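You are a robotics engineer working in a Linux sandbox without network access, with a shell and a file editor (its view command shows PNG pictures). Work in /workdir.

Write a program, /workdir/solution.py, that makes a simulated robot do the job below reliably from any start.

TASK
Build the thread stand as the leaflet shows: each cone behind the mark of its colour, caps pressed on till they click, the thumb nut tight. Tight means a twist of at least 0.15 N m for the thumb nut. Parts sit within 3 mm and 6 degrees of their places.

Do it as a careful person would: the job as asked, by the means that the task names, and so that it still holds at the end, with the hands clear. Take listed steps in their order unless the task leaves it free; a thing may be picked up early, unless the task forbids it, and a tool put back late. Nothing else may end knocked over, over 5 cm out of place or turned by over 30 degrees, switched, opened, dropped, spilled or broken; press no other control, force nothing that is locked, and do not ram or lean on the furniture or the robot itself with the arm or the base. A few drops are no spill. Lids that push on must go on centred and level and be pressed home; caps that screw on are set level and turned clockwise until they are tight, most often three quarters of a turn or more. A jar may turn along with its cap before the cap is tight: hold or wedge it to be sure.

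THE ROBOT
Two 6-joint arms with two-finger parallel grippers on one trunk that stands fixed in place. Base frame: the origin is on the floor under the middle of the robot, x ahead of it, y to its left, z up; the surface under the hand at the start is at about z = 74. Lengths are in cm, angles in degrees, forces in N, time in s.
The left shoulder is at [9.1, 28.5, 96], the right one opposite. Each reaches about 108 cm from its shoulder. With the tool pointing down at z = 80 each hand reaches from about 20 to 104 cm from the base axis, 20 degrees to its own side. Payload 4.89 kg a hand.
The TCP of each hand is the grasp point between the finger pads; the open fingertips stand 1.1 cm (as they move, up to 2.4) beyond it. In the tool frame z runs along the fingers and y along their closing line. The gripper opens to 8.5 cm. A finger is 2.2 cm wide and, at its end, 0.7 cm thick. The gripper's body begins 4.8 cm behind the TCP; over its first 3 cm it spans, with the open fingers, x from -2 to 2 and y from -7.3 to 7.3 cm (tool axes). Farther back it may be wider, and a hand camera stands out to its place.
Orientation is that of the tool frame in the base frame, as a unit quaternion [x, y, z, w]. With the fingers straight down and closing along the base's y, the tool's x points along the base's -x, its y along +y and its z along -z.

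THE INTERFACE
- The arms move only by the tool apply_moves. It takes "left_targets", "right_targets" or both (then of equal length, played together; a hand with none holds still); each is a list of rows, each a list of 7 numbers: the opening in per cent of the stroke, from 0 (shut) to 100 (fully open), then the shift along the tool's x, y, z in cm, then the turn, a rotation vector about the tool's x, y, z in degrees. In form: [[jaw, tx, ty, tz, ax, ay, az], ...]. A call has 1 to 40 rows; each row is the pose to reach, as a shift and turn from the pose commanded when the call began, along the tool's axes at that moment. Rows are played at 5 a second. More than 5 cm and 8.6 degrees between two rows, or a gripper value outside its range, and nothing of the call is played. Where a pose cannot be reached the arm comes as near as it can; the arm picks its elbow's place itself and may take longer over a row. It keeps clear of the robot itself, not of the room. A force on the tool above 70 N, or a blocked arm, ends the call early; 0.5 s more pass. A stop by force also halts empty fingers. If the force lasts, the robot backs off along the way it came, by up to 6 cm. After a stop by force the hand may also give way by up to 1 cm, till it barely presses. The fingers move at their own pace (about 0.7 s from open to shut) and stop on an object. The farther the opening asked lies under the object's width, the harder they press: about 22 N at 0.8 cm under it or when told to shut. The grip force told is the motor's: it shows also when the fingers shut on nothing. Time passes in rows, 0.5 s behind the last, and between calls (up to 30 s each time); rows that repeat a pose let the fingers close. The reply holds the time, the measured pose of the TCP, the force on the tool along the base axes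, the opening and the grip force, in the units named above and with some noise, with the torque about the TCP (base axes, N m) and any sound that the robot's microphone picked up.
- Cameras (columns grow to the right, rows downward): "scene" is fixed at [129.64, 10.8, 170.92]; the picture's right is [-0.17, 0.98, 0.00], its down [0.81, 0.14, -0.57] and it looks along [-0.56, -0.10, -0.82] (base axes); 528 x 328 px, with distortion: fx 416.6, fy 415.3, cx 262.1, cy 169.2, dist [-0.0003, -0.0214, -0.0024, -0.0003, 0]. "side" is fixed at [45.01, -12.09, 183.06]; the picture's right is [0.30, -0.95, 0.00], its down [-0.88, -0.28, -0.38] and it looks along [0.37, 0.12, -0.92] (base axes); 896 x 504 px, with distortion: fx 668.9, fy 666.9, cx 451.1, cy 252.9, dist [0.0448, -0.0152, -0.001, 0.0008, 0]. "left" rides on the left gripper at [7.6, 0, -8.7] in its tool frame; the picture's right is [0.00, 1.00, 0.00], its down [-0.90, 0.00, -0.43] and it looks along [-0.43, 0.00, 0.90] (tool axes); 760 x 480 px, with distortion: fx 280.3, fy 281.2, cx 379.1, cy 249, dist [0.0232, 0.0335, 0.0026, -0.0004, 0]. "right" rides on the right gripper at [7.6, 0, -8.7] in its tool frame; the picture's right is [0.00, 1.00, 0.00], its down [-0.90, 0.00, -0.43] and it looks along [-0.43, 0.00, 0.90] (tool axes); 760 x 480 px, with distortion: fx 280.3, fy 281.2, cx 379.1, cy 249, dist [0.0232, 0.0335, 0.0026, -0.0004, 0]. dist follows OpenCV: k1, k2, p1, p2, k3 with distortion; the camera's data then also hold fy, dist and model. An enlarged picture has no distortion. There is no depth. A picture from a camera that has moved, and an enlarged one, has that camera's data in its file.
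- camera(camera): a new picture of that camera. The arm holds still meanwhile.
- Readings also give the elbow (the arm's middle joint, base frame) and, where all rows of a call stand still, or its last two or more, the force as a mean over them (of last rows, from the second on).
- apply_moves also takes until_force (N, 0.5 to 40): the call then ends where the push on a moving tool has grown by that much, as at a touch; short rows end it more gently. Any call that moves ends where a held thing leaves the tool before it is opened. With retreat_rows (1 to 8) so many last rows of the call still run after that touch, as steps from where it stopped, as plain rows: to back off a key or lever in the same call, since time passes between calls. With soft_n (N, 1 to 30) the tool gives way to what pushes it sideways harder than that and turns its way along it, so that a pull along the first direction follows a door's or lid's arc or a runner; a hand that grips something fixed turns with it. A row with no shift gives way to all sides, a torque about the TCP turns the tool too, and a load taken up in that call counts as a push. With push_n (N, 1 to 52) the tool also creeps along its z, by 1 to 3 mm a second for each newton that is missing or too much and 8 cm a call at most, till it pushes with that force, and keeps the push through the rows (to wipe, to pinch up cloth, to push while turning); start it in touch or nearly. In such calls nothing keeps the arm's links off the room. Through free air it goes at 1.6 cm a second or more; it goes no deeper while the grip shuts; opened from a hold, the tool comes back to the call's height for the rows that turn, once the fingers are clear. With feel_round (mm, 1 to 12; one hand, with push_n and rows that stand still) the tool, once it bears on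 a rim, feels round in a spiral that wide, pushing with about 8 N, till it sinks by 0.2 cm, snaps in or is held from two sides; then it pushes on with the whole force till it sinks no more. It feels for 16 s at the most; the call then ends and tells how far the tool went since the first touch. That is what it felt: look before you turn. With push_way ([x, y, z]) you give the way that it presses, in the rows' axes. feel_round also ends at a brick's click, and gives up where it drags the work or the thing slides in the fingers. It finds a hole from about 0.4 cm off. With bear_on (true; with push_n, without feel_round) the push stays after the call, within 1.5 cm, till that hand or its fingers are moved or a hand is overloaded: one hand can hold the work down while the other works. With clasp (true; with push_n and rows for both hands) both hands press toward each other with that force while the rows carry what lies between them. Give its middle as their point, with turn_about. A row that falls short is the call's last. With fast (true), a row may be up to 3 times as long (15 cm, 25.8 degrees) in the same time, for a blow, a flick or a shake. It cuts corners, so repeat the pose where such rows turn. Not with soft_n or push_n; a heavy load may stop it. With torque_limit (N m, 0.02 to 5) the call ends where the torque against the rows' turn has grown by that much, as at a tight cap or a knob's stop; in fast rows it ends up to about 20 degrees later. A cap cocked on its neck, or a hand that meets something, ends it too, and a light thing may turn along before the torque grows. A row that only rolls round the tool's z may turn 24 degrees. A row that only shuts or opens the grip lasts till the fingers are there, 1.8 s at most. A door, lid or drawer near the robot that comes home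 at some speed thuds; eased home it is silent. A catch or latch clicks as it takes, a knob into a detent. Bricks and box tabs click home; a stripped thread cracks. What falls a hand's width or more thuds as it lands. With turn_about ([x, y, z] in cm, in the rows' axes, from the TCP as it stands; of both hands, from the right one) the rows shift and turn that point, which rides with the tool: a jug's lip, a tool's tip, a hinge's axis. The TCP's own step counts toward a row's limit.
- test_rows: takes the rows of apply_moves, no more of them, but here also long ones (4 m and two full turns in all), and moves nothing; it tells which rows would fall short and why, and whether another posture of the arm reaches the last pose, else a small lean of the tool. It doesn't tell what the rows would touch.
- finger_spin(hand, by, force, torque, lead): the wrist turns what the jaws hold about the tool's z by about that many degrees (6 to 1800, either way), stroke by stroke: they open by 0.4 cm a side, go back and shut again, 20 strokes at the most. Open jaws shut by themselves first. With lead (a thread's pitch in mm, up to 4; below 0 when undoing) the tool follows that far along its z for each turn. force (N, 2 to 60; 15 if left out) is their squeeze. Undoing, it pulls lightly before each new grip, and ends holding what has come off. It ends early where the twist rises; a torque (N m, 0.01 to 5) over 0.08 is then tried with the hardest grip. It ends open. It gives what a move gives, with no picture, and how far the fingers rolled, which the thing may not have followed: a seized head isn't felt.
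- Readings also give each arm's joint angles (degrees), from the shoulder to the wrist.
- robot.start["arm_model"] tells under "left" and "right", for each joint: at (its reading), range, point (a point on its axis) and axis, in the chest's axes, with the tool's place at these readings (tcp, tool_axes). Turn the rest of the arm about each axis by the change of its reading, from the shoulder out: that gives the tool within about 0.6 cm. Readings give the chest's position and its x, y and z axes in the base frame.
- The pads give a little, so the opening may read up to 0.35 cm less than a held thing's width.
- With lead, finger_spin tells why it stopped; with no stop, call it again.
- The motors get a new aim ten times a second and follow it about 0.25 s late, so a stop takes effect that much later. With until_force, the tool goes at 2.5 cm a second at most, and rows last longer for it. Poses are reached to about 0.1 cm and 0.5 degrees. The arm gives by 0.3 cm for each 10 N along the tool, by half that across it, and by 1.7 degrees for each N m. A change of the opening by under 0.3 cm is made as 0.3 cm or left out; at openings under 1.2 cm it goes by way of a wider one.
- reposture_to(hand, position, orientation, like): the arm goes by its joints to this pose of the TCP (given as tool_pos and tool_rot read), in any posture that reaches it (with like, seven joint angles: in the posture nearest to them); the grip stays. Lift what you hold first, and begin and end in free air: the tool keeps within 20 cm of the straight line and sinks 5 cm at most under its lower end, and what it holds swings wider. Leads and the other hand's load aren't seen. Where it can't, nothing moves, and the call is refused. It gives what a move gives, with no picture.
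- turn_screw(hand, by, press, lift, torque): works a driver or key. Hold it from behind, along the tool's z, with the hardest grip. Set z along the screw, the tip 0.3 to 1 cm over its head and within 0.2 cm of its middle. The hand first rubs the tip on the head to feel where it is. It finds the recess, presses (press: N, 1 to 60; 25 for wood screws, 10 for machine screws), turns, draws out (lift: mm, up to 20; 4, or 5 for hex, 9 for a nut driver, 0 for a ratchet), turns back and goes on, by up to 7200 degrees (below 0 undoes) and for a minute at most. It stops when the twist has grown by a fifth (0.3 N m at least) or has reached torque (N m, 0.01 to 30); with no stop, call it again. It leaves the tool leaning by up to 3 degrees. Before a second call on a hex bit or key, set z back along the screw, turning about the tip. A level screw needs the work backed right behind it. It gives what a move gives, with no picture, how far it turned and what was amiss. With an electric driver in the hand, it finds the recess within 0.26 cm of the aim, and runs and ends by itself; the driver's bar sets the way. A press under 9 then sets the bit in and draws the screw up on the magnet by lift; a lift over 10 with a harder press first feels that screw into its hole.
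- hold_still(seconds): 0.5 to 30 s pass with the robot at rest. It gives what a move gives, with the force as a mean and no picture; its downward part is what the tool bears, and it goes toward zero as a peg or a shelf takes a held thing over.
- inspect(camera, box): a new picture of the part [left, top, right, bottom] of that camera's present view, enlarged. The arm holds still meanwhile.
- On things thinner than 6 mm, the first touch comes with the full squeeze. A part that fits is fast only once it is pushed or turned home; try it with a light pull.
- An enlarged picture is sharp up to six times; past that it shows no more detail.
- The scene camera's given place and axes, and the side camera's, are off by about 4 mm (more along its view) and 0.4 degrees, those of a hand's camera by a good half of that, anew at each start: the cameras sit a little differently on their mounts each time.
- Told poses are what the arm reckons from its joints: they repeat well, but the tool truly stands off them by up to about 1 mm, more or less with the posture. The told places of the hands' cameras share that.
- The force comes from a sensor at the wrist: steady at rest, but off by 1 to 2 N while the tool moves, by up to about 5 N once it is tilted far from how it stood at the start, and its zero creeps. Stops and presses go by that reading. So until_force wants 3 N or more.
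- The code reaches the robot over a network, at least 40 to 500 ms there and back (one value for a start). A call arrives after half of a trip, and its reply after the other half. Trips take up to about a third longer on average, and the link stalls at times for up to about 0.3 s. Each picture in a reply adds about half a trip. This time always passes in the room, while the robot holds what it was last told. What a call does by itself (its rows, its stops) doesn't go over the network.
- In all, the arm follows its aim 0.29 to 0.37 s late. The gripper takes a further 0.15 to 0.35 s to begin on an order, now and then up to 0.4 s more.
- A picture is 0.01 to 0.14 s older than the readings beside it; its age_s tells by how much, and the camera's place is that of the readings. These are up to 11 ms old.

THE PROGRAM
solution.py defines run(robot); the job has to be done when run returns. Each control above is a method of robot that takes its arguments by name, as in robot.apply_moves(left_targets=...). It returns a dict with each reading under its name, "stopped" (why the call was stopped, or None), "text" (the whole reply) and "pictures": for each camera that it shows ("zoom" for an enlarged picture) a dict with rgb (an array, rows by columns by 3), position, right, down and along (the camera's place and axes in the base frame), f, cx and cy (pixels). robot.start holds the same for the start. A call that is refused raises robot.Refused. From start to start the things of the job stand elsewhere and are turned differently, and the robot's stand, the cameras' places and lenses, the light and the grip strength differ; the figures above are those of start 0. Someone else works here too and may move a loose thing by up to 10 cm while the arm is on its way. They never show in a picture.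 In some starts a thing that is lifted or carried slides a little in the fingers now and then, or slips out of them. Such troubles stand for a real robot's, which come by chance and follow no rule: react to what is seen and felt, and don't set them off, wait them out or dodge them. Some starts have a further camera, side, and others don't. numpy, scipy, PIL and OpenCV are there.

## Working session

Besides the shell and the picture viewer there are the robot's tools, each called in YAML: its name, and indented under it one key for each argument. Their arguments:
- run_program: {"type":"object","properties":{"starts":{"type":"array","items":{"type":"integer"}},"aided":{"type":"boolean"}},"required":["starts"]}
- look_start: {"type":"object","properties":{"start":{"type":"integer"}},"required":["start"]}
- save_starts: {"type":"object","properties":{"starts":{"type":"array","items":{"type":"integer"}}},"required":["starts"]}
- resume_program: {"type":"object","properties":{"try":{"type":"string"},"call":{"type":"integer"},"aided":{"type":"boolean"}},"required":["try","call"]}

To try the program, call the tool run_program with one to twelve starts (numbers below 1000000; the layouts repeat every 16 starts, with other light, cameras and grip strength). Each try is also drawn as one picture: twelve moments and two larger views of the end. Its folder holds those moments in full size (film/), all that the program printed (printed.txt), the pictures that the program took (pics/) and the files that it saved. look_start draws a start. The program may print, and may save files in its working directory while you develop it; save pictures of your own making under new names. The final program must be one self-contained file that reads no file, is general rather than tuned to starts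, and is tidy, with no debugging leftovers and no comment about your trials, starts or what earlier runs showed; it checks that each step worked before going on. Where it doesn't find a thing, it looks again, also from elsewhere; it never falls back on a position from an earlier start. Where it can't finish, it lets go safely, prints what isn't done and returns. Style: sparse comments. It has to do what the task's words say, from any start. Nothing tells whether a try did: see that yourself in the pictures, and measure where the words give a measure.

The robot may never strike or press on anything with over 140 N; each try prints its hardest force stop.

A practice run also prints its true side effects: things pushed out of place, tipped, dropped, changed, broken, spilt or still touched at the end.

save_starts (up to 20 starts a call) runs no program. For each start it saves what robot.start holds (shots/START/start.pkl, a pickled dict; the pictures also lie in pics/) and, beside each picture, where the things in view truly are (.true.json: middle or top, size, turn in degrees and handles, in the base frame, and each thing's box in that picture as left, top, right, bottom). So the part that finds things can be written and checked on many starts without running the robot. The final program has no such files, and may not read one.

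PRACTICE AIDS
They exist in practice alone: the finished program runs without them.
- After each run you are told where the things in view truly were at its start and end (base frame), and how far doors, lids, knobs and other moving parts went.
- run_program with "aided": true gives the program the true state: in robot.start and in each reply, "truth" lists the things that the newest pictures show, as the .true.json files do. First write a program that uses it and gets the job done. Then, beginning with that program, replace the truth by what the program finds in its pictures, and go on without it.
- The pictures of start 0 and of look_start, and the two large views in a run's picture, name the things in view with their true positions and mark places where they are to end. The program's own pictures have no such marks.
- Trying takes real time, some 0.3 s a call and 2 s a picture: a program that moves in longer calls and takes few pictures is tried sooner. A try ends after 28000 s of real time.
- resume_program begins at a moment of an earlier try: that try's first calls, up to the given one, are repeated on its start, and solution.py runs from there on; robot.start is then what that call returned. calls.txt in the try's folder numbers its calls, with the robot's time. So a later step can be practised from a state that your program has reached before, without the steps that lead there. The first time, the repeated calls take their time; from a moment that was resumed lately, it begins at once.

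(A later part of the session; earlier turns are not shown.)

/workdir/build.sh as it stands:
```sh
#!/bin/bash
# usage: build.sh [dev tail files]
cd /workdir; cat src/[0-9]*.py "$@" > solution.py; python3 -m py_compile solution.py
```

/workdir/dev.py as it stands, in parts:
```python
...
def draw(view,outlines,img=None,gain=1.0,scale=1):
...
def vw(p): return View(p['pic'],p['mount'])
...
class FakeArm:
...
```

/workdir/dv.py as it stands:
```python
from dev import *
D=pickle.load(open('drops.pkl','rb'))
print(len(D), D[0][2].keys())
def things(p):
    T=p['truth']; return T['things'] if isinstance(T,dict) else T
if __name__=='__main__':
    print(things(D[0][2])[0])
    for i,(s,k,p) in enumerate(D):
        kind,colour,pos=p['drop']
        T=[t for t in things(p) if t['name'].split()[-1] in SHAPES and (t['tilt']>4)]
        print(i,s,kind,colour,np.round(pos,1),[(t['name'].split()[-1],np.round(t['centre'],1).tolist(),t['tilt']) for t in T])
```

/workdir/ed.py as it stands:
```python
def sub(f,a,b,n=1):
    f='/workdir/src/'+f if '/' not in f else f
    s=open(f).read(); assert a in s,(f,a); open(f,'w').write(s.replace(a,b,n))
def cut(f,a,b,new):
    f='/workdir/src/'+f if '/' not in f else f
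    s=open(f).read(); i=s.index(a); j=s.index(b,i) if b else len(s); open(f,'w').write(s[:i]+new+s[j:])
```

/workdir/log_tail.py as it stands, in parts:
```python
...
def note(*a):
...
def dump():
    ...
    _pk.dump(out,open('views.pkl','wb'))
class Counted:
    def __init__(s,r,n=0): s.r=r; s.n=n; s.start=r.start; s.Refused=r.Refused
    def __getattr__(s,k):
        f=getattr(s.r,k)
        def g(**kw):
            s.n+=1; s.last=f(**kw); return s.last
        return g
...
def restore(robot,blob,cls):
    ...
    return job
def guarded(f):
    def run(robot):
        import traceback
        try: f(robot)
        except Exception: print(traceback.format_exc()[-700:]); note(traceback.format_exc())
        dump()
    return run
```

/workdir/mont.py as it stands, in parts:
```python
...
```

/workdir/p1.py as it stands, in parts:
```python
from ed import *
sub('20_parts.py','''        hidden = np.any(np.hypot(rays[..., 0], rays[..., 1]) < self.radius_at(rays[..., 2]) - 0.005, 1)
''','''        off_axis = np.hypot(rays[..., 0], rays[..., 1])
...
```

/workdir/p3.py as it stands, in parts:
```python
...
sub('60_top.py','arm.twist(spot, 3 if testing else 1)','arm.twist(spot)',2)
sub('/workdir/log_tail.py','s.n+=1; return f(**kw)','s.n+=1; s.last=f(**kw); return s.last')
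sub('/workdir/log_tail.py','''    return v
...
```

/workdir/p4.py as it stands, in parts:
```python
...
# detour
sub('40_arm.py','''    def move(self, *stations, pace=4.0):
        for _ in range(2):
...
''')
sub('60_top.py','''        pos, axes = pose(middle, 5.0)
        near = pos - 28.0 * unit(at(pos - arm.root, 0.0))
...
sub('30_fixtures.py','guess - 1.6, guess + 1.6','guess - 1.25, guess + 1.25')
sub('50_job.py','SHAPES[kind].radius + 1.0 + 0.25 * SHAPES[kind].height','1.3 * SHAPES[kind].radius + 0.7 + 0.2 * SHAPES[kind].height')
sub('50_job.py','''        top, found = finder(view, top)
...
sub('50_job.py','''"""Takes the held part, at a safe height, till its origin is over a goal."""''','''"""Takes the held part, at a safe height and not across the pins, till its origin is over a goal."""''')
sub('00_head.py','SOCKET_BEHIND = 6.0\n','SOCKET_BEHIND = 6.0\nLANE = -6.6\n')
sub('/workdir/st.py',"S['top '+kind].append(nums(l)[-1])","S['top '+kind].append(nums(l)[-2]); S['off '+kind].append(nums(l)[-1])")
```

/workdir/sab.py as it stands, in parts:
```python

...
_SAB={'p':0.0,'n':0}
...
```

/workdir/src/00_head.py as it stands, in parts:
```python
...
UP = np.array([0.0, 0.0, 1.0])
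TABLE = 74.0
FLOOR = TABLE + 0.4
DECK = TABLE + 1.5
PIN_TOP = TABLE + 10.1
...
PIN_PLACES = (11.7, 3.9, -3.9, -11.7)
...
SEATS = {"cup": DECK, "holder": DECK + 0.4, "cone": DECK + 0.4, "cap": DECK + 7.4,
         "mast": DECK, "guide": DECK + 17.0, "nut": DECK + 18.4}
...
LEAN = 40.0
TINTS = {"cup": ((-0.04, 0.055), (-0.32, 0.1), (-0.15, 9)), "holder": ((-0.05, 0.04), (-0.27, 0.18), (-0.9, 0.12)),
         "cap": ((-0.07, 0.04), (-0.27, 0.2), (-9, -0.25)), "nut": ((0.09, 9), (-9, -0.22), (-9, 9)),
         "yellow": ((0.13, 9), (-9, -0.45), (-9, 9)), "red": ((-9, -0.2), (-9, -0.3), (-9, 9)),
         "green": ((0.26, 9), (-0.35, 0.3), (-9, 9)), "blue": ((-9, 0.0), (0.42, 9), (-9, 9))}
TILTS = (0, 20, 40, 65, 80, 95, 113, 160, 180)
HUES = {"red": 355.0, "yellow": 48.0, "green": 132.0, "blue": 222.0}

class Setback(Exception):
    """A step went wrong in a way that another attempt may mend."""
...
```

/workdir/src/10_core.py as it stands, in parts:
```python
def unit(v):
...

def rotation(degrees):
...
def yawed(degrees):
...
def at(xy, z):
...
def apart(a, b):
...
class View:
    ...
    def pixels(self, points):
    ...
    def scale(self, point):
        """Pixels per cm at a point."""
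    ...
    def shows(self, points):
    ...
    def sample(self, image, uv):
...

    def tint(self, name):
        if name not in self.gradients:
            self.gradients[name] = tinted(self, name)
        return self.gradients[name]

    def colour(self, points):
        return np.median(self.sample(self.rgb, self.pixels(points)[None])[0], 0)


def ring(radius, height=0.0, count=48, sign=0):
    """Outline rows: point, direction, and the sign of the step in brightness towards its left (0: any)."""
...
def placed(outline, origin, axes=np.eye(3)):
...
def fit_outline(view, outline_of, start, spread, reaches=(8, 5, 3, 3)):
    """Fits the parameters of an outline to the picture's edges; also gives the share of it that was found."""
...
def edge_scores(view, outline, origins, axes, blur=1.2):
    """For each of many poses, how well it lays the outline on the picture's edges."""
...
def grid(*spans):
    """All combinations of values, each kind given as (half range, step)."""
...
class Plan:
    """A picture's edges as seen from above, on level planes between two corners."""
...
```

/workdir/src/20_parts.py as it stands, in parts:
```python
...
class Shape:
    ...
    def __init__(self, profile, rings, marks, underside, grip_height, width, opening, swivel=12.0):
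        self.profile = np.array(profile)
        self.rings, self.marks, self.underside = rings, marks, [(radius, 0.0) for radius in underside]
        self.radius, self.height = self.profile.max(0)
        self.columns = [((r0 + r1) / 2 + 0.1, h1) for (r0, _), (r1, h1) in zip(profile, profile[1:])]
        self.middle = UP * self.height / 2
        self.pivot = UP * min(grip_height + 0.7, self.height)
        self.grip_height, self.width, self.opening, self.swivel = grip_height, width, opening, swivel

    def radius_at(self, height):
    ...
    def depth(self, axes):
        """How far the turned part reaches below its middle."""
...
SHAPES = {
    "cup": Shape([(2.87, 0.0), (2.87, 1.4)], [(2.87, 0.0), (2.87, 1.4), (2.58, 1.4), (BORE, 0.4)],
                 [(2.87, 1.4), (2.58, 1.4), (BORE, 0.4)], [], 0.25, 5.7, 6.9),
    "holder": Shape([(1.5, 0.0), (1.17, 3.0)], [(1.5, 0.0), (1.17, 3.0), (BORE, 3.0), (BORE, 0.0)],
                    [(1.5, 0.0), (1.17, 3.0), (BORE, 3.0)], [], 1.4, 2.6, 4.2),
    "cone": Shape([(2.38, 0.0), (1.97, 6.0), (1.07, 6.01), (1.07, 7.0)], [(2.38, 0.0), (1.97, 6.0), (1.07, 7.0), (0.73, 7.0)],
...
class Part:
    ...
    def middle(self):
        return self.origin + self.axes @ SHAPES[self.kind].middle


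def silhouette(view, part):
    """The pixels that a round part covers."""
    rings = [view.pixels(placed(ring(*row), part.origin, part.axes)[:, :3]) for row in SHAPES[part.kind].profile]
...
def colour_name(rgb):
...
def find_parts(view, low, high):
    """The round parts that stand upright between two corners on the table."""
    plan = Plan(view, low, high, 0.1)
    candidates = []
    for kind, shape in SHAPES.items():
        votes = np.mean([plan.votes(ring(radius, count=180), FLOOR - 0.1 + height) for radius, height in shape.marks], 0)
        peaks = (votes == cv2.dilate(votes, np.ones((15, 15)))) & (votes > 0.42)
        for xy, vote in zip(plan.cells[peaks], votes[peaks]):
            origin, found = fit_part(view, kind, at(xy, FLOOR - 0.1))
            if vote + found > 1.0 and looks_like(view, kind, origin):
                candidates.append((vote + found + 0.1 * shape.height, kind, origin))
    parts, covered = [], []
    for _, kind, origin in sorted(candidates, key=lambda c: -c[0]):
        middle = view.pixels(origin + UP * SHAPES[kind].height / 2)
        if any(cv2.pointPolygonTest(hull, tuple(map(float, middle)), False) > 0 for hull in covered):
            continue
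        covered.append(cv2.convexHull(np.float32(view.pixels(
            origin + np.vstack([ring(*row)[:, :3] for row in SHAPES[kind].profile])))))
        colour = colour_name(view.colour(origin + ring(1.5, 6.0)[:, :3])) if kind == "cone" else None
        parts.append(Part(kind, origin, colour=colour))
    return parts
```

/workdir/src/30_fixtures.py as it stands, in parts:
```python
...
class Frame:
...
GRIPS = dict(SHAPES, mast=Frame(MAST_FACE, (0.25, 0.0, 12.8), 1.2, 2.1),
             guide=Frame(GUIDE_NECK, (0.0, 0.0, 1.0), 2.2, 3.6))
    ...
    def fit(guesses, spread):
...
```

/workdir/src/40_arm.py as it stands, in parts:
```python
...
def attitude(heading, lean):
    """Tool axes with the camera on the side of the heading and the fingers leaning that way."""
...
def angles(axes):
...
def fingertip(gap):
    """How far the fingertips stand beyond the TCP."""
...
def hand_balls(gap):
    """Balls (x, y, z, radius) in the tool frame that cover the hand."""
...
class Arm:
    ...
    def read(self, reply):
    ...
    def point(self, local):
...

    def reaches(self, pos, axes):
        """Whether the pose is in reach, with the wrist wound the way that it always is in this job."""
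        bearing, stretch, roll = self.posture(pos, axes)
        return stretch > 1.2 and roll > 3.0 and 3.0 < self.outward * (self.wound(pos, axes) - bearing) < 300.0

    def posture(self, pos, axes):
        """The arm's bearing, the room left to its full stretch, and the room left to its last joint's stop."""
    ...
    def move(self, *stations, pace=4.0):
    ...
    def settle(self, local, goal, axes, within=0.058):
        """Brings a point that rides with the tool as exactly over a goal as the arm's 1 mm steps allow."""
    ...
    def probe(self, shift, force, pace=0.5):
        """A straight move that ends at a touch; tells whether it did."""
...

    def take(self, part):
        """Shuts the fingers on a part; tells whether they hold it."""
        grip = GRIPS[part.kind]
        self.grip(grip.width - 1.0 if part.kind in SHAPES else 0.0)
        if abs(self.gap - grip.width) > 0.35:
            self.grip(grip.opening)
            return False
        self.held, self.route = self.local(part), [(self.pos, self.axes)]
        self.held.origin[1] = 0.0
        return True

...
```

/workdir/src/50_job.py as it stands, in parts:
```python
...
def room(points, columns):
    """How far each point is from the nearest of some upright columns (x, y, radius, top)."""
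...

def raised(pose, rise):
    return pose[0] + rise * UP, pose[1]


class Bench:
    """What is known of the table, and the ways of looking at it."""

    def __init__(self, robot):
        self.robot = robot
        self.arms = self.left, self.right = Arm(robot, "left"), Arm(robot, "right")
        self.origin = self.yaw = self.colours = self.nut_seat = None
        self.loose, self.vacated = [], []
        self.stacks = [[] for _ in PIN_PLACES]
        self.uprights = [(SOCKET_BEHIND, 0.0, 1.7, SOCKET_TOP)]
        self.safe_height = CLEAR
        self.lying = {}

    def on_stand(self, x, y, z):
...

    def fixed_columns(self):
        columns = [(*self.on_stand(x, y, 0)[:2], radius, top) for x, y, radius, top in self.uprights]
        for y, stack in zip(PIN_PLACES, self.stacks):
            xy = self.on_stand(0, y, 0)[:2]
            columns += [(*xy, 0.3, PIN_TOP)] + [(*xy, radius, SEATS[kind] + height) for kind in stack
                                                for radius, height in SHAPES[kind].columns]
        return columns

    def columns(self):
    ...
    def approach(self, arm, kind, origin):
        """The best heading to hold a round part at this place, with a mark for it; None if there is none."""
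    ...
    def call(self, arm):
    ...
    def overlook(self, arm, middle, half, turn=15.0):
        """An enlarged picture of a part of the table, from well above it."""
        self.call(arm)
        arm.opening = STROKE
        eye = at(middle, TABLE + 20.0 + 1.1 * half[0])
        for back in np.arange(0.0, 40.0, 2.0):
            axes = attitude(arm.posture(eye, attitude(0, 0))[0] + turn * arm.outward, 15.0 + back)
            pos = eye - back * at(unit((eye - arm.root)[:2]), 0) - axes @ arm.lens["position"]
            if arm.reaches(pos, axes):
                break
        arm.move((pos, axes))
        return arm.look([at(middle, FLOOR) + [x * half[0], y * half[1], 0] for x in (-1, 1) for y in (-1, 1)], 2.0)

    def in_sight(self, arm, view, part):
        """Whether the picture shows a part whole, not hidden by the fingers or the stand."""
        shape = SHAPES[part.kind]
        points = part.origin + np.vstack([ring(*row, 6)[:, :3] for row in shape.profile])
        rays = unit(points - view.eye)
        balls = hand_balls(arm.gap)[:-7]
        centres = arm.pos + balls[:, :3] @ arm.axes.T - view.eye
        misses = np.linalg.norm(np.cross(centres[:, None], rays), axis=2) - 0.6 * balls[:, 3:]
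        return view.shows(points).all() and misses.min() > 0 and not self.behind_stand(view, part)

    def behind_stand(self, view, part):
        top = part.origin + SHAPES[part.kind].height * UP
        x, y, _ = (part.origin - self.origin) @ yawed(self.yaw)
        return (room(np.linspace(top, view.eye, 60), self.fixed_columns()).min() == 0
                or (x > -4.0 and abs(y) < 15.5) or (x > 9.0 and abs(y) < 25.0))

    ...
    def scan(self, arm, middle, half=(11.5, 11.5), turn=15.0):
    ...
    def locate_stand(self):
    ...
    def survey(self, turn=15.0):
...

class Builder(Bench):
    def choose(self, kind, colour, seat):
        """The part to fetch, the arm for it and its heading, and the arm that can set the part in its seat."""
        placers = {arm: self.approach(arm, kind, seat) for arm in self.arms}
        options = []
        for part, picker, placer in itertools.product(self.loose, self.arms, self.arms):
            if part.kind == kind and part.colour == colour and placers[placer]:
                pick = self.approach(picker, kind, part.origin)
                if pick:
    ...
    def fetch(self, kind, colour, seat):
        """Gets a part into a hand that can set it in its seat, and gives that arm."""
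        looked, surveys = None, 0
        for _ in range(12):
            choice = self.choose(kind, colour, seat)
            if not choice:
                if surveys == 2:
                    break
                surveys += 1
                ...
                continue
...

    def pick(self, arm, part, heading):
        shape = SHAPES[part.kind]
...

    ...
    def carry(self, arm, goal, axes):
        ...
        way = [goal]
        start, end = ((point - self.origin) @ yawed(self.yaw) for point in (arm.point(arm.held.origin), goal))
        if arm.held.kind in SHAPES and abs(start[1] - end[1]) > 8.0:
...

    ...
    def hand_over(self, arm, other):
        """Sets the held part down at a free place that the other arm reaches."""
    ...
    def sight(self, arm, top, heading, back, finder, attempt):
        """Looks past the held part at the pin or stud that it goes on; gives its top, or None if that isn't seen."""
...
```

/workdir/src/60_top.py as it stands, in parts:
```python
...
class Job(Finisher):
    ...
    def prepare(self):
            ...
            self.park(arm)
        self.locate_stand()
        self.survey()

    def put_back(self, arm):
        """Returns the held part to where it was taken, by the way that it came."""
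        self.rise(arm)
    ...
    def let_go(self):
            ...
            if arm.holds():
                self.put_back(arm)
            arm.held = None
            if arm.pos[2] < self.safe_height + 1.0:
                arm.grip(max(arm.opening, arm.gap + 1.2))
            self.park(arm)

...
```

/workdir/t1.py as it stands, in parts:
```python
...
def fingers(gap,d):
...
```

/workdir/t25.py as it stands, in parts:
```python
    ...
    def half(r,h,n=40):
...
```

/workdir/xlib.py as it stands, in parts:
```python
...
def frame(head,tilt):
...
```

```bash
cd /workdir && cp -r src src_bak3 && cat > src/25_tumbled.py <<'EOF'
def tinted(view, name):
    """Which pixels have about the colour of a part, by their greenness, blueness and brightness."""
    red, green, blue = np.moveaxis(view.log, 2, 0)
    bright = view.log.mean(2)
    measures = np.dstack([green - (red + blue) / 2, blue - red, bright - np.median(bright)])
    low, high = np.transpose(TINTS[name])
    return np.all((low < measures) & (measures < high), 2)


def tinted_spots(view, mask, radius, low, high):
    """The places between two corners where the mask is densest over a part's width."""
    cells = Plan(view, low, high, 0.2).cells
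    points = np.dstack([cells, np.full(cells.shape[:2], FLOOR + radius / 2)])
    share = cv2.GaussianBlur(view.sample(np.float32(mask), view.pixels(points)) * view.shows(points), (0, 0), 2.5 * radius)
    peaks = (share == cv2.dilate(share, np.ones((11, 11)))) & (share > 0.3)
    return points[peaks][np.argsort(-share[peaks])]


def fit_tumbled(view, mask, part, reaches=(5, 3, 2)):
    """Fits a round part that may lie any way; gives the weight of its edges, a mark out of 1, and the part."""
    shape = SHAPES[part.kind]
    ways = np.linalg.svd(unit(part.middle() - view.eye)[None])[2]

    def pose(x):
        axes = part.axes @ rotation([x[3], x[4], 0.0])
        return part.middle() + x[:3] @ ways - axes @ shape.middle, axes

    for reach in reaches:
        outline = shape.outline(part.origin, part.axes, view.eye)
        x, found = fit_outline(view, lambda x: placed(outline, *pose(x)), np.zeros(5), [0.4, 0.3, 0.3, 5.0, 5.0], (reach, reach))
        part = Part(part.kind, *pose(x), part.colour)
    distance = cv2.distanceTransform(np.uint8(~silhouette(view, part)), cv2.DIST_L2, 3) / view.scale(part.middle())
    inside, around = (mask[zone].sum() / (zone.sum() + 1) for zone in (distance == 0, np.abs(distance - 0.3) < 0.2))
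    match = min(inside / 0.6, 1.0) * max(1.0 - 2.0 * around, 0.1)
    return len(outline) * (found - 0.4) * match, found * match, part


def match_tumbled(view, mask, kind, colour, spot, ground):
    """The pose that best suits a round part seen at about this spot, with a mark for it."""
    shape, guesses = SHAPES[kind], []
    shifts = shape.radius * grid((0.56, 0.08), (0.56, 0.08), (0, 1))
    blur = round(0.035 * shape.radius * view.scale(spot) + 0.4, 1)
    for tilt in shape.tilts:
        for azimuth in np.arange(0.0, 360.0, 15.0 if 25 < tilt < 155 else 45.0 if tilt % 180 else 360.0):
            axes = yawed(azimuth) @ rotation([0.0, tilt, 0.0])
            middle = spot + (ground + shape.depth(axes) - spot[2]) * (view.eye - spot) / (view.eye - spot)[2]
            origins = middle + shifts - axes @ shape.middle
            outline = shape.outline(middle - axes @ shape.middle, axes, view.eye)
            scores = edge_scores(view, outline, origins, axes, blur)
            guesses.append((scores.max() / len(outline) ** 0.7, Part(kind, origins[scores.argmax()], axes, colour)))
    fits = [fit_tumbled(view, mask, part) for _, part in sorted(guesses, key=lambda guess: -guess[0])[:12]]
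    return max(fits, key=lambda fit: fit[0])[1:]


EOF
python3 - <<'EOF'
from ed import *
cut('10_core.py','    def tint(self, name):','    def colour(','')
sub('00_head.py','"holder": ((-0.05, 0.04), (-0.27, 0.18), (-0.9, 0.12))','"holder": ((-0.05, 0.045), (-0.27, 0.18), (-0.9, 0.3))')
sub('00_head.py','TILTS = (0, 20, 40, 65, 80, 95, 113, 160, 180)\n','')
sub('20_parts.py','''        self.middle = UP * self.height / 2
''','''        self.middle = UP * self.height / 2
        self.tipping = np.degrees(np.arctan2(self.profile[0, 0], self.height / 2))
        self.tilts = (0, 20, 40, 160, 180) + ((65, 80, 95, 113) if self.tipping < 70.0 else (140,))
''')
sub('20_parts.py','''        return self.origin + self.axes @ SHAPES[self.kind].middle
''','''        return self.origin + self.axes @ SHAPES[self.kind].middle

    def bottom(self):
        return self.middle()[2] - SHAPES[self.kind].depth(self.axes)
''')
cut('20_parts.py','    parts, covered = [], []','    return parts','''    parts, covered = [], np.zeros(view.rgb.shape[:2], np.float32)
    for _, kind, origin in sorted(candidates, key=lambda c: -c[0]):
        if view.sample(covered, view.pixels([[origin + SHAPES[kind].middle]])).item() < 0.5:
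            colour = colour_name(view.colour(origin + ring(1.5, 6.0)[:, :3])) if kind == "cone" else None
            parts.append(Part(kind, origin, colour=colour))
            covered[silhouette(view, parts[-1])] = 1.0
''')
sub('40_arm.py','''    def take(self, part):
        """Shuts the fingers on a part; tells whether they hold it."""
        grip = GRIPS[part.kind]
        self.grip(grip.width - 1.0 if part.kind in SHAPES else 0.0)
        if abs(self.gap - grip.width) > 0.35:
            self.grip(grip.opening)
            return False
''','''    def take(self, part, widest=0.0):
        """Shuts the fingers on a part; tells whether they hold it."""
        grip, opening = GRIPS[part.kind], self.opening
        self.grip(grip.width - 1.0 if part.kind in SHAPES else 0.0)
        if not grip.width - 0.35 < self.gap < max(grip.width, widest) + 0.35:
            self.grip(opening)
            return False
''')
sub('40_arm.py','''    def reaches(self, pos, axes):''','''    def hides(self, eye, points):
        """Whether the fingers hide any of some far points from an eye."""
        balls = hand_balls(self.gap)[:-7]
        centres = self.pos + balls[:, :3] @ self.axes.T - eye
        return np.any(np.linalg.norm(np.cross(centres[:, None], unit(points - eye)), axis=2) < 0.6 * balls[:, 3:])

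    def reaches(self, pos, axes):''')
cut('50_job.py','        rays = unit(points - view.eye)','    def behind_stand','''        return view.shows(points).all() and not arm.hides(view.eye, points) and not self.behind_stand(view, part)

''')
sub('50_job.py','        eye = at(middle, TABLE + 20.0 + 1.1 * half[0])','        eye = at(middle, max(TABLE + 20.0 + 1.1 * half[0], self.safe_height + 13.0))')
sub('50_job.py','        self.loose, self.vacated = [], []','        self.loose, self.vacated, self.fallen = [], [], []')
sub('50_job.py','''    def fixed_columns(self):''','''    def off_stand(self, points):
        return (points - self.origin) @ yawed(self.yaw)

    def ground(self, points):
        """The level of the deck or the table under some points."""
        x, y, _ = self.off_stand(points).T
        return np.where((np.abs(x - 1.6) < 6.2) & (np.abs(y) < 15.8), DECK, TABLE)

    def fixed_columns(self):''')
sub('50_job.py','x, y, _ = (part.origin - self.origin) @ yawed(self.yaw)','x, y, _ = self.off_stand(part.origin)')
sub('50_job.py','start, end = ((point - self.origin) @ yawed(self.yaw) for point in (arm.point(arm.held.origin), goal))','start, end = self.off_stand(arm.point(arm.held.origin)), self.off_stand(goal)')
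sub('50_job.py','''class Builder(Bench):''','''class Rescuer(Bench):
    """Finds round parts that have fallen or cannot be taken in the usual way, and stands them at free places."""

    def seek(self, kind, colour, near):
        """Looks for one more part of a kind than is known, the nearest places first."""
        known = self.loose + [Part(name, self.on_stand(0, y, SEATS[name]))
                              for y, stack in zip(PIN_PLACES, self.stacks) for name in stack]
        on_pins = [Part(kind, self.on_stand(0, y, SEATS[kind] + 0.3), colour=colour) for y in PIN_PLACES if kind != "nut"]
        tiles = [self.on_stand(x, y, FLOOR) for x in (-15.0, 1.0) for y in (-32.0, 0.0, 32.0)]

        def look(middle, half):
            arm = self.left if self.off_stand(middle)[1] > 10.0 else self.right
            view = self.overlook(arm, middle, half)
            mask = tinted(view, colour or kind)
            for part in known:
                if part.kind != "cup" or part in self.loose:
                    mask &= ~silhouette(view, part)
            return arm, view, mask

        for middle in [near] + sorted(tiles, key=lambda tile: apart(tile, near)):
            arm, view, mask = look(middle, (12.0, 18.0))
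            spots = [spot for spot in tinted_spots(view, mask, SHAPES[kind].radius, middle - [14, 22, 0], middle + [14, 22, 0])
                     if not arm.hides(view.eye, spot) and not (self.off_stand(spot)[0] > 10.0 and abs(self.off_stand(spot)[1]) < 25.0)]
            finds = [match_tumbled(view, mask, kind, colour, spot, self.ground(spot) + 0.3) for spot in spots[:10]]
            finds += [fit_tumbled(view, mask, part)[1:] for part in on_pins]
            for mark, part in sorted(finds, key=lambda find: -find[0])[:3]:
                note("seek", kind, mark, part.middle(), part.axes[:, 2])
                if mark > 0.35 and all(np.linalg.norm(part.middle() - other.middle()) > 1.0 for other in known):
                    _, view, mask = look(part.middle(), (5.0, 5.0))
                    mark, part = match_tumbled(view, mask, kind, colour, part.middle(), part.bottom())
                    note("near", kind, mark, part.middle(), part.axes[:, 2], part.bottom())
                    if mark > 0.4:
                        return part
        return None

    def high(self, pose):
        return at(pose[0], self.safe_height + 5.5), pose[1]

    def ease(self, arm, pose, gap, spot):
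        """A mark for a pose in which the hand works at a spot; None if it is out of reach or too tight."""
        if pose[1][2, 2] > -0.1 or abs(pose[1][2, 1]) > 0.37 or not (arm.reaches(*pose) and arm.reaches(*self.high(pose))):
            return None
        balls = hand_balls(gap)
        centres = pose[0] + balls[:, :3] @ pose[1].T
        rims = TABLE + np.clip(0.4 * (np.hypot(*(centres - spot)[:, :2].T) - 4.5), 0.0, 2.4)
        above = np.min(centres[:, 2] - balls[:, 3] - np.maximum(self.ground(centres), rims)) + 0.3
        clearance = min(above, self.clearance(pose, gap, spot))
        mark = min(clearance, 0.8) + 0.03 * min(arm.posture(*pose)[1], 10.0) - 2.0 * abs(pose[1][2, 1])
        return mark if clearance > 0.05 else None

    def regrasp(self, part, gap, tried):
        """Plans how to take a part and lay it down as upright as can be: (arm, turn, lean, place, tool axes there)."""
        shape, grips = SHAPES[part.kind], {}
        for arm, lean, turn in itertools.product(self.arms, range(-140, 141, 10), range(0, 360, 10)):
            pose = grasp(part, turn, lean)
            mark = self.ease(arm, pose, gap, part.middle())
            if mark is not None and all(np.trace(axes.T @ pose[1]) < 2.8 for axes in tried):
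                held = Part(part.kind, (part.origin - pose[0]) @ pose[1], pose[1].T @ part.axes)
                grips.setdefault((arm, lean), []).append((mark, turn, held))
        spots = sorted(self.vacated, key=lambda spot: -room(spot, self.columns()))[:6]
        for tilt in [*np.arange(0.0, shape.tipping - 11.0, 10.0), 95.0]:
            plans = []
            for (arm, lean), options in grips.items():
                mark, turn, held = max(options, key=lambda option: option[0])
                for spot, heading in itertools.product(spots, range(0, 360, 15)):
                    axes = attitude(heading, lean - np.sign(lean) * tilt)
                    ease = self.ease(arm, laying(held, spot, axes), gap, spot)
                    if ease is not None and room(spot, self.columns()) > shape.radius + 1.0:
                        toward = (axes @ held.axes[:, 2]) @ unit(arm.root - spot) if tilt > 90.0 else 0.0
                        plans.append((2.0 * mark + ease + toward - 0.003 * abs(lean - 40), arm, turn, lean, spot, axes))
            if plans:
                return max(plans, key=lambda plan: plan[0])[1:]
        return None

    def stand_up(self, part, tried):
        """Takes a part as it lies and sets it down elsewhere; gives the place where it should be now."""
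        shape = SHAPES[part.kind]
        gap = max(shape.opening, 2 * shape.radius + 1.1)
        plan = self.regrasp(part, gap, tried)
        if not plan:
            raise Setback(f"there is no way to grip the {part.kind} as it lies")
        arm, turn, lean, spot, axes = plan
        note("regrasp", arm.side, turn, lean, angles(grasp(part, turn, lean)[1]), spot, angles(axes))
        self.call(arm)
        arm.opening = gap
        pose, hover = grasp(part, turn, lean), shape.depth(part.axes) + 2.0
        tried.append(pose[1])
        arm.move(self.high(pose))
        if arm.probe(raised(pose, hover)[0] - arm.pos, 4.0):
            return part.middle()
        view = arm.look(part.middle(), max(shape.radius, shape.height / 2) + 2.0)
        _, mark, seen = fit_tumbled(view, tinted(view, part.colour or part.kind), part, (14, 8, 5, 3))
        note("hover", mark, seen.middle() - part.middle(), seen.axes[:, 2], seen.bottom())
        if mark > 0.25 and np.linalg.norm(seen.middle() - part.middle()) < 1.5:
            part, pose = seen, grasp(seen, turn, lean)
        way = unit(UP - pose[1][2, 1] * pose[1][:, 1])
        arm.settle(np.zeros(3), pose[0] + hover * way, pose[1], 0.1)
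        arm.probe(pose[0] - arm.pos, 4.0)
        if arm.pos[2] > pose[0][2] + 1.2 or not arm.take(part, 2 * shape.radius):
            return part.middle()
        tried.clear()
        pose = laying(arm.held, spot, axes)
        arm.move(self.high((arm.pos, arm.axes)), pace=2.0)
        arm.move(self.high(pose), pace=3.0)
        arm.probe(raised(pose, -0.8)[0] - arm.pos, 3.0)
        arm.held = None
        arm.grip(gap + 0.6)
        arm.move(self.high((arm.pos, arm.axes)), pace=2.0)
        return spot

    def retrieve(self, kind, colour, near, stuck=False):
        """Gets one more part of a kind to stand upright and free; one that is stuck is moved in any case."""
        tried = []
        for _ in range(6):
            part = self.seek(kind, colour, near)
            if part is None:
                break
            if (not stuck and part.axes[2, 2] > 0.99 and part.bottom() < FLOOR + 0.6
                    and any(self.approach(arm, kind, at(part.origin, FLOOR)) for arm in self.arms)):
                self.loose.append(Part(kind, at(part.origin, FLOOR), colour=colour))
                return
            near, stuck = self.stand_up(part, tried), False
        raise Setback(f"no {kind} could be found and stood up")


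class Builder(Rescuer):''')
sub('50_job.py','''def raised(pose, rise):
    return pose[0] + rise * UP, pose[1]
''','''def raised(pose, rise):
    return pose[0] + rise * UP, pose[1]


def grasp(part, turn, lean):
    """The pose that grips a round part however it lies; the turn and the lean count in the part's own frame."""
    shape, axes = SHAPES[part.kind], part.axes @ attitude(turn, lean)
    tip = part.origin + (shape.grip_height + 1.15) * part.axes[:, 2] + 0.45 * axes[:, 2]
    lowest = tip[2] - np.abs(axes[2, :2]) @ [1.1, shape.width / 2 + 0.5]
    return tip - fingertip(shape.width) * axes[:, 2] + max(part.bottom() + 0.2 - lowest, 0.0) * UP, axes


def laying(held, spot, axes):
    """The pose with these axes in which a held part rests on a spot."""
    return spot + SHAPES[held.kind].depth(axes @ held.axes) * UP - axes @ held.middle(), axes
''')
cut('50_job.py','        looked, surveys = None, 0','    def pick(','''        looked, surveyed, misses = None, False, 0
        for _ in range(14):
            choice = self.choose(kind, colour, seat)
            if not choice and not surveyed:
                surveyed = True
                self.survey(35.0)
                continue
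            if not choice or misses == 2:
                stuck = [choice[0]] if choice else [part for part in self.loose if (part.kind, part.colour) == (kind, colour)]
                self.loose, misses = [part for part in self.loose if part not in stuck[:1]], 0
                self.retrieve(kind, colour, stuck[0].origin if stuck else seat, bool(stuck))
                continue
            part, picker, heading, placer = choice
            if looked is None or looked[0] is not picker or apart(looked[1], part.origin) > 3.0:
                self.scan(picker, part.origin)
                looked = picker, part.origin
            elif not self.pick(picker, part, heading):
                looked, misses = None, misses + 1
            elif picker is placer:
                return picker
            else:
                self.hand_over(picker, placer)
        raise Setback(f"no {kind} could be picked up")

''')
sub('60_top.py','''                self.put_back(arm)
            arm.held = None
''','''                self.put_back(arm)
            elif arm.held and arm.held.kind in SHAPES:
                self.fallen.append((arm.held.kind, arm.held.colour, arm.point(arm.held.origin)))
            arm.held = None
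''')
sub('60_top.py','''                    self.locate_stand()
                    self.survey()
''','''                    self.locate_stand()
                    while self.fallen:
                        self.retrieve(*self.fallen.pop())
                    self.survey()
''')
EOF
cat > tt.py <<'EOF'
from dv import *
from multiprocessing import Pool
cv2.setNumThreads(1)
def one(i):
    s,k,p=D[i]; v=vw(p); kind,colour,pos=p['drop']; t0=time.time()
    a=FakeArm(dict(p,held=None)); mask=tinted(v,colour or kind)
    R=[match_tumbled(v,mask,kind,colour,q,FLOOR) for q in tinted_spots(v,mask,SHAPES[kind].radius,pos-15,pos+15) if not Arm.hides(a,v.eye,q)]
    T=[t for t in things(p) if t['name'].split()[-1]==kind and (not colour or colour in t['name'])]
    out=[f'{i} {kind} t={time.time()-t0:.1f} {[t["tilt"] for t in T]}']
    R.sort(key=lambda r:-r[0]); shown=[]; o=[]
    for mk,part in R:
        c=part.middle(); tilt=np.degrees(np.arccos(min(1,part.axes[2,2])))
        if any(apart(c,a)<2 for a in shown) or mk<.3: continue
        shown.append(c)
        t=min(T,key=lambda t:apart(t['centre'],c)) if T else dict(centre=c*0,tilt=-1)
        ok=apart(t['centre'],c)<1.5
        out.append(f'| {"OK" if ok else "??"} {mk:.2f} {tilt:.0f}/{t["tilt"] if ok else c[:2].round()}')
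        o.append(placed(SHAPES[kind].outline(part.origin,part.axes,v.eye),part.origin,part.axes))
    return ' '.join(out),draw(v,o,gain=.8)
if __name__=='__main__':
    idx=[int(a) for a in sys.argv[1:]] or range(len(D))
    R=Pool(2).map(one,idx)
    for r in R: print(r[0])
    pickle.dump([r[1] for r in R],open('tt.pkl','wb'))
EOF
time python3 tt.py
```

```text
36 dict_keys(['who', 'side', 'pos', 'axes', 'gap', 'mount', 'pic', 'held', 'truth', 'call', 'drop', 'stand'])
0 cup t=4.0 [0, 0, 0, 19] | OK 0.72 18/19 | OK 0.59 2/0
1 holder t=2.9 [96, 0, 0, 0] | OK 0.89 0/0 | OK 0.48 82/96
2 cone t=1.2 [95] | OK 0.62 94/95
3 holder t=1.6 [96, 96, 0, 0] | OK 0.78 96/96 | OK 0.59 66/96
4 cone t=1.2 [95] | OK 0.64 91/95
5 cap t=1.9 [112] | ?? 0.33 77/[88. 12.]
6 nut t=1.7 [] | ?? 0.75 8/[70. 31.]
7 cone t=1.2 [95] | OK 0.69 95/95
8 cup t=3.4 [0, 0, 0, 0] | OK 0.84 2/0
9 cone t=1.2 [0] | OK 0.78 2/0
10 cap t=2.7 [0] | ?? 0.88 174/[ 71. -34.] | ?? 0.75 22/[ 89. -38.] | ?? 0.32 158/[ 80. -30.]
11 cone t=1.1 [84] | OK 0.74 82/84
12 cap t=3.8 [0] | ?? 0.73 1/[88. 24.] | OK 0.65 1/0 | ?? 0.40 87/[69. 13.] | ?? 0.31 22/[78. 16.]
13 cup t=3.2 [1, 0, 0, 0] | OK 0.72 13/1
14 nut t=1.6 [] | ?? 0.67 172/[82. 18.] | ?? 0.52 84/[83.  5.]
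15 cone t=2.3 [91] | OK 0.51 96/91
16 cup t=4.0 [] | ?? 0.68 178/[ 91. -24.]
17 holder t=5.0 [] | ?? 0.69 0/[85. 18.] | ?? 0.39 74/[82.  1.] | ?? 0.36 88/[74. 18.]
18 cone t=2.3 [] | ?? 0.55 66/[ 87. -10.]
19 cap t=4.0 [] | ?? 0.89 161/[85. 20.] | ?? 0.65 1/[95. 25.] | ?? 0.32 90/[97. 18.]
20 holder t=4.3 [] | ?? 0.45 73/[ 84. -27.] | ?? 0.33 112/[73. -8.]
21 cone t=1.1 [] | ?? 0.79 97/[ 80. -34.]
22 cap t=1.9 [] | ?? 0.50 2/[ 85. -27.]
23 cup t=3.4 [] | ?? 0.46 165/[ 87. -21.]
24 nut t=1.7 [] | ?? 0.72 167/[85.  1.] | ?? 0.58 89/[88.  7.]
25 cone t=1.3 [] | ?? 0.73 96/[ 78. -47.]
26 cup t=4.1 [0, 0, 0, 13] | OK 0.87 13/13 | OK 0.70 1/0
27 holder t=7.9 [0, 0, 0, 0]
28 cone t=1.1 [95] | OK 0.62 94/95
29 cap t=2.4 [0] | ?? 0.90 2/[ 80. -28.] | ?? 0.76 21/[ 89. -31.]
30 holder t=2.2 [0, 0, 0, 96] | OK 0.96 96/96 | OK 0.62 1/0
31 cone t=1.2 [35] | OK 0.75 37/35
32 cap t=0.7 [0] | ?? 0.77 114/[ 85. -16.]
33 cup t=3.3 [0, 0, 9, 15] | OK 0.47 15/9
34 nut t=1.6 [] | ?? 0.52 56/[79. 12.] | ?? 0.46 90/[82. 16.]
35 cone t=1.1 [0] | OK 0.65 2/0
real	0m46.047s
user	1m29.698s
sys	0m0.410s
```

```bash
cd /workdir && cat > rp.py <<'EOF'
from dev import *
import base64, types
src=open('log_tail.py').read()
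exec(src[src.index('class Counted'):src.index('def guarded')].replace('_pk.','pickle.'))
f=sorted(glob.glob('runs/018_start180/ck_17.pkl'))[0]
job=restore(types.SimpleNamespace(start={},Refused=Exception),base64.b64encode(open(f,'rb').read()),Job); job.fallen=[]
print(job.origin,len(job.loose),job.vacated)
rng=np.random.default_rng(int(sys.argv[1]))
for k in range(24):
    kind=['cone','holder','cap','cup','nut','cone'][k%6]; sh=SHAPES[kind]
    tilt={'cone':95,'holder':96,'cap':rng.choice([112,180]),'cup':rng.choice([18,180]),'nut':rng.choice([90,180])}[kind]
    while True:
        spot=job.on_stand(rng.uniform(-22,5),rng.uniform(-35,35),FLOOR)
        if room(spot,job.columns())>sh.height/2+1.5 and job.ground(spot+[sh.radius,0,0])==TABLE: break
    az=rng.uniform(0,360); axes=yawed(az)@rotation([0,tilt,0])
    part=Part(kind,spot+sh.depth(axes)*UP-axes@sh.middle,axes)
    t0=time.time(); plan=job.regrasp(part,max(sh.opening,2*sh.radius+1.1),[])
    s=f'{kind} tilt {tilt} az {az:.0f} at {spot[:2].round()} t={time.time()-t0:.1f} '
    if plan:
        arm,turn,lean,place,ax=plan
        s+=f'{arm.side} lean {lean} pick {np.round(angles(grasp(part,turn,lean)[1]))} place {place[:2].round()} {np.round(angles(ax))} tilt {abs(lean-angles(ax)[1]):.0f}'
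    print(s)
EOF
python3 rp.py 1 & python3 rp.py 2 > /tmp/rp2.txt; wait; cat /tmp/rp2.txt | tail -24
```

```text
[87.454 -0.461 75.484] 15 [array([69.914, 26.861, 74.362]), array([ 78.3  , -34.696,  74.348]), array([80.284, 33.567, 74.371])]
cone tilt 95 az 298 at [73. -5.] t=0.5 right lean 60 pick [-62. -35.] place [70. 27.] [15. 60.] tilt 0
holder tilt 96 az 271 at [ 78. -33.] t=0.4 right lean 60 pick [-89. -36.] place [70. 27.] [15. 60.] tilt 0
cap tilt 180 az 94 at [ 75. -20.] t=0.7 left lean 140 pick [ 94. -40.] place [70. 27.] [165.  45.] tilt 95
cup tilt 18 az 353 at [73. -0.] t=1.5 left lean 40 pick [-7. 22.] place [70. 27.] [15. 40.] tilt 0
nut tilt 90 az 58 at [ 79. -15.] t=0.5 left lean 70 pick [ 58. -21.] place [80. 34.] [-90.  70.] tilt 0
cone tilt 95 az 221 at [84. 19.] t=0.6 left lean 80 pick [-139.  -15.] place [70. 27.] [30. 80.] tilt 0
cone tilt 95 az 22 at [80. -3.] t=0.3 left lean 70 pick [ 24. -27.] place [70. 27.] [15. 70.] tilt 0
holder tilt 96 az 183 at [74. 24.] t=0.6 left lean 60 pick [-177.  -36.] place [70. 27.] [15. 60.] tilt 0
cap tilt 180 az 246 at [71. 23.] t=0.7 left lean 140 pick [-114.  -40.] place [70. 27.] [165.  45.] tilt 95
cup tilt 180 az 69 at [72. 22.] t=1.0 left lean -120 pick [69. 60.] place [70. 27.] [ 15. -25.] tilt 95
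nut tilt 90 az 3 at [ 77. -16.] t=0.5 right lean 70 pick [  3. -20.] place [70. 27.] [15. 60.] tilt 10
cone tilt 95 az 9 at [77.  7.] t=0.3 left lean 80 pick [  9. -15.] place [70. 27.] [30. 80.] tilt 0
cone tilt 95 az 299 at [ 85. -20.] t=0.3 right lean 80 pick [-61. -15.] place [ 78. -35.] [45. 80.] tilt 0
holder tilt 96 az 249 at [ 75. -12.] t=0.6 right lean 60 pick [-111.  -36.] place [70. 27.] [15. 60.] tilt 0
cap tilt 180 az 152 at [ 64. -15.] t=0.8 left lean 140 pick [152. -40.] place [70. 27.] [165.  45.] tilt 95
cup tilt 180 az 123 at [84. 22.] t=0.9 left lean -130 pick [63. 50.] place [70. 27.] [ 15. -35.] tilt 95
nut tilt 180 az 92 at [ 91. -19.] t=0.3 right lean 140 pick [-108.  -40.] place [ 78. -35.] [-120.   45.] tilt 95
cone tilt 95 az 251 at [74. 19.] t=0.6 left lean 60 pick [-109.  -35.] place [70. 27.] [15. 60.] tilt 0
cone tilt 95 az 164 at [78. 12.] t=0.6 left lean 60 pick [164. -35.] place [70. 27.] [15. 60.] tilt 0
holder tilt 96 az 132 at [75. -3.] t=0.5 left lean 60 pick [132. -36.] place [70. 27.] [15. 60.] tilt 0
cap tilt 112 az 113 at [ 72. -12.] t=0.4 left lean 70 pick [113. -42.] place [80. 34.] [-90.  70.] tilt 0
cup tilt 180 az 285 at [93. 18.] t=0.2 
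nut tilt 180 az 48 at [ 77. -20.] t=0.6 left lean 140 pick [168. -40.] place [70. 27.] [165.  45.] tilt 95
cone tilt 95 az 305 at [ 75. -14.] t=0.4 right lean 70 pick [-55. -25.] place [70. 27.] [15. 70.] tilt 0
cone tilt 95 az 202 at [74. 12.] t=0.7 left lean 60 pick [-158.  -35.] place [70. 27.] [15. 60.] tilt 0
holder tilt 96 az 152 at [78. 12.] t=0.5 left lean 60 pick [152. -36.] place [70. 27.] [15. 60.] tilt 0
cap tilt 112 az 184 at [ 70. -10.] t=0.5 left lean 70 pick [-176.  -42.] place [80. 34.] [-90.  70.] tilt 0
cup tilt 180 az 318 at [ 67. -20.] t=1.0 left lean -120 pick [-22.  60.] place [70. 27.] [ 15. -25.] tilt 95
nut tilt 90 az 310 at [80.  7.] t=0.5 right lean 80 pick [-50. -11.] place [70. 27.] [15. 70.] tilt 10
cone tilt 95 az 36 at [ 78. -20.] t=0.2 left lean 80 pick [ 38. -16.] place [70. 27.] [30. 80.] tilt 0
cone tilt 95 az 41 at [71.  8.] t=0.5 left lean 60 pick [ 41. -35.] place [70. 27.] [15. 60.] tilt 0
holder tilt 96 az 223 at [78. -0.] t=0.5 left lean 60 pick [-137.  -36.] place [70. 27.] [15. 60.] tilt 0
cap tilt 180 az 248 at [ 90. -20.] t=0.4 right lean 140 pick [178. -40.] place [ 78. -35.] [-120.   45.] tilt 95
cup tilt 180 az 334 at [ 66. -13.] t=1.0 left lean -120 pick [-6. 60.] place [70. 27.] [ 15. -25.] tilt 95
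nut tilt 90 az 18 at [ 77. -12.] t=0.5 left lean 80 pick [ 18. -10.] place [80. 34.] [-90.  70.] tilt 10
cone tilt 95 az 2 at [76.  2.] t=0.3 right lean 80 pick [  1. -16.] place [ 78. -35.] [45. 80.] tilt 0
cone tilt 95 az 221 at [ 76. -13.] t=0.6 right lean 60 pick [-139.  -35.] place [70. 27.] [15. 60.] tilt 0
holder tilt 96 az 203 at [ 66. -19.] t=0.5 left lean 60 pick [-157.  -36.] place [70. 27.] [15. 60.] tilt 0
cap tilt 180 az 241 at [70. -2.] t=0.7 left lean 140 pick [-119.  -40.] place [70. 27.] [165.  45.] tilt 95
cup tilt 180 az 19 at [90. 20.] t=0.2 
nut tilt 180 az 223 at [ 66. -16.] t=0.7 left lean 140 pick [-147.  -40.] place [70. 27.] [165.  45.] tilt 95
cone tilt 95 az 198 at [ 83. -22.] t=0.5 right lean 70 pick [-162.  -25.] place [70. 27.] [15. 70.] tilt 0
cone tilt 95 az 93 at [ 82. -21.] t=0.6 right lean 70 pick [ 93. -25.] place [70. 27.] [15. 70.] tilt 0
holder tilt 96 az 88 at [94. 30.] t=0.3 left lean 80 pick [ 88. -16.] place [70. 27.] [15. 70.] tilt 10
cap tilt 112 az 226 at [79.  6.] t=0.4 left lean 70 pick [-134.  -42.] place [80. 34.] [-90.  70.] tilt 0
cup tilt 18 az 55 at [ 88. -19.] t=0.6 right lean 40 pick [65. 22.] place [70. 27.] [15. 40.] tilt 0
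nut tilt 90 az 152 at [ 71. -16.] t=0.7 left lean 50 pick [152. -40.] place [70. 27.] [15. 50.] tilt 0
cone tilt 95 az 244 at [70.  2.] t=0.6 left lean 60 pick [-116.  -35.] place [70. 27.] [15. 60.] tilt 0
```

```bash
cd /workdir && python3 - <<'EOF'
from ed import *
sub('50_job.py','shape.tipping - 11.0','shape.tipping - 5.0')
sub('50_job.py','''        if pose[1][2, 2] > -0.1 or abs(pose[1][2, 1]) > 0.37 or not (arm.reaches(*pose) and arm.reaches(*self.high(pose))):
            return None
''','''        _, closing, fingers = pose[1].T
        sideways = np.cross(fingers, unit(pose[0] - arm.root))[2]
        if (fingers[2] > -0.1 or abs(closing[2]) > 0.37 or abs(sideways) > 0.85
                or not (arm.reaches(*pose) and arm.reaches(*self.high(pose)))):
            return None
''')
sub('50_job.py','2.0 * abs(pose[1][2, 1])','2.0 * abs(closing[2])')
EOF
cat > drops2.py <<'EOF'
def _tr(job):
    T=_PICS[-1]['truth']; return T['things'] if isinstance(T,dict) else T
@guarded
def run(robot):
    job=Job(Counted(robot)); job.prepare(); _rnd.seed(int(job.origin[1]*1000)+1); _SAB.update(p=1,n=99)
    cols=list(range(4)); _rnd.shuffle(cols); res=[]
    for kind in ('cup','holder','cone','cap','holder','cone','cap','cup','nut','cone'):
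        index=cols.pop() if kind=='cone' else _rnd.randrange(4)
        seat=job.on_stand(0,PIN_PLACES[index],SEATS[kind] if kind!='nut' else SEATS['cap'])
        note('=====',kind)
        try:
            arm=job.fetch(kind,job.colours[index] if kind=='cone' else None,seat)
            job.sight(arm,at(seat,PIN_TOP),job.approach(arm,kind,seat)[1],4.,find_pin,0)
        except Setback as e: note('SETBACK',e)
        for k in range(2):
            try:
                job.let_go()
                while job.fallen:
                    f=job.fallen.pop(); job.retrieve(*f); p=job.loose[-1]
                    T=[t for t in _tr(job) if apart(t['centre'],p.origin)<1.5]
                    note('RETRIEVED',kind,p.origin,[(t['name'],t['tilt']) for t in T]); res.append(kind+'+')
                break
            except Setback as e: note('FAILED',e); res.append(kind+'-')
    job.let_go(); print(*res)
EOF
./build.sh log_tail.py sab.py drops2.py && python3 rp.py 1 | grep -E "cup|None"
```

```text
cup tilt 18 az 353 at [73. -0.] t=1.4 left lean 40 pick [-7. 22.] place [70. 27.] [15. 40.] tilt 0
cup tilt 180 az 69 at [72. 22.] t=0.9 left lean 140 pick [ 69. -40.] place [70. 27.] [15. 70.] tilt 70
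cup tilt 180 az 123 at [84. 22.] t=0.9 left lean 140 pick [-107.  -40.] place [70. 27.] [15. 70.] tilt 70
cup tilt 180 az 285 at [93. 18.] t=0.2 
```

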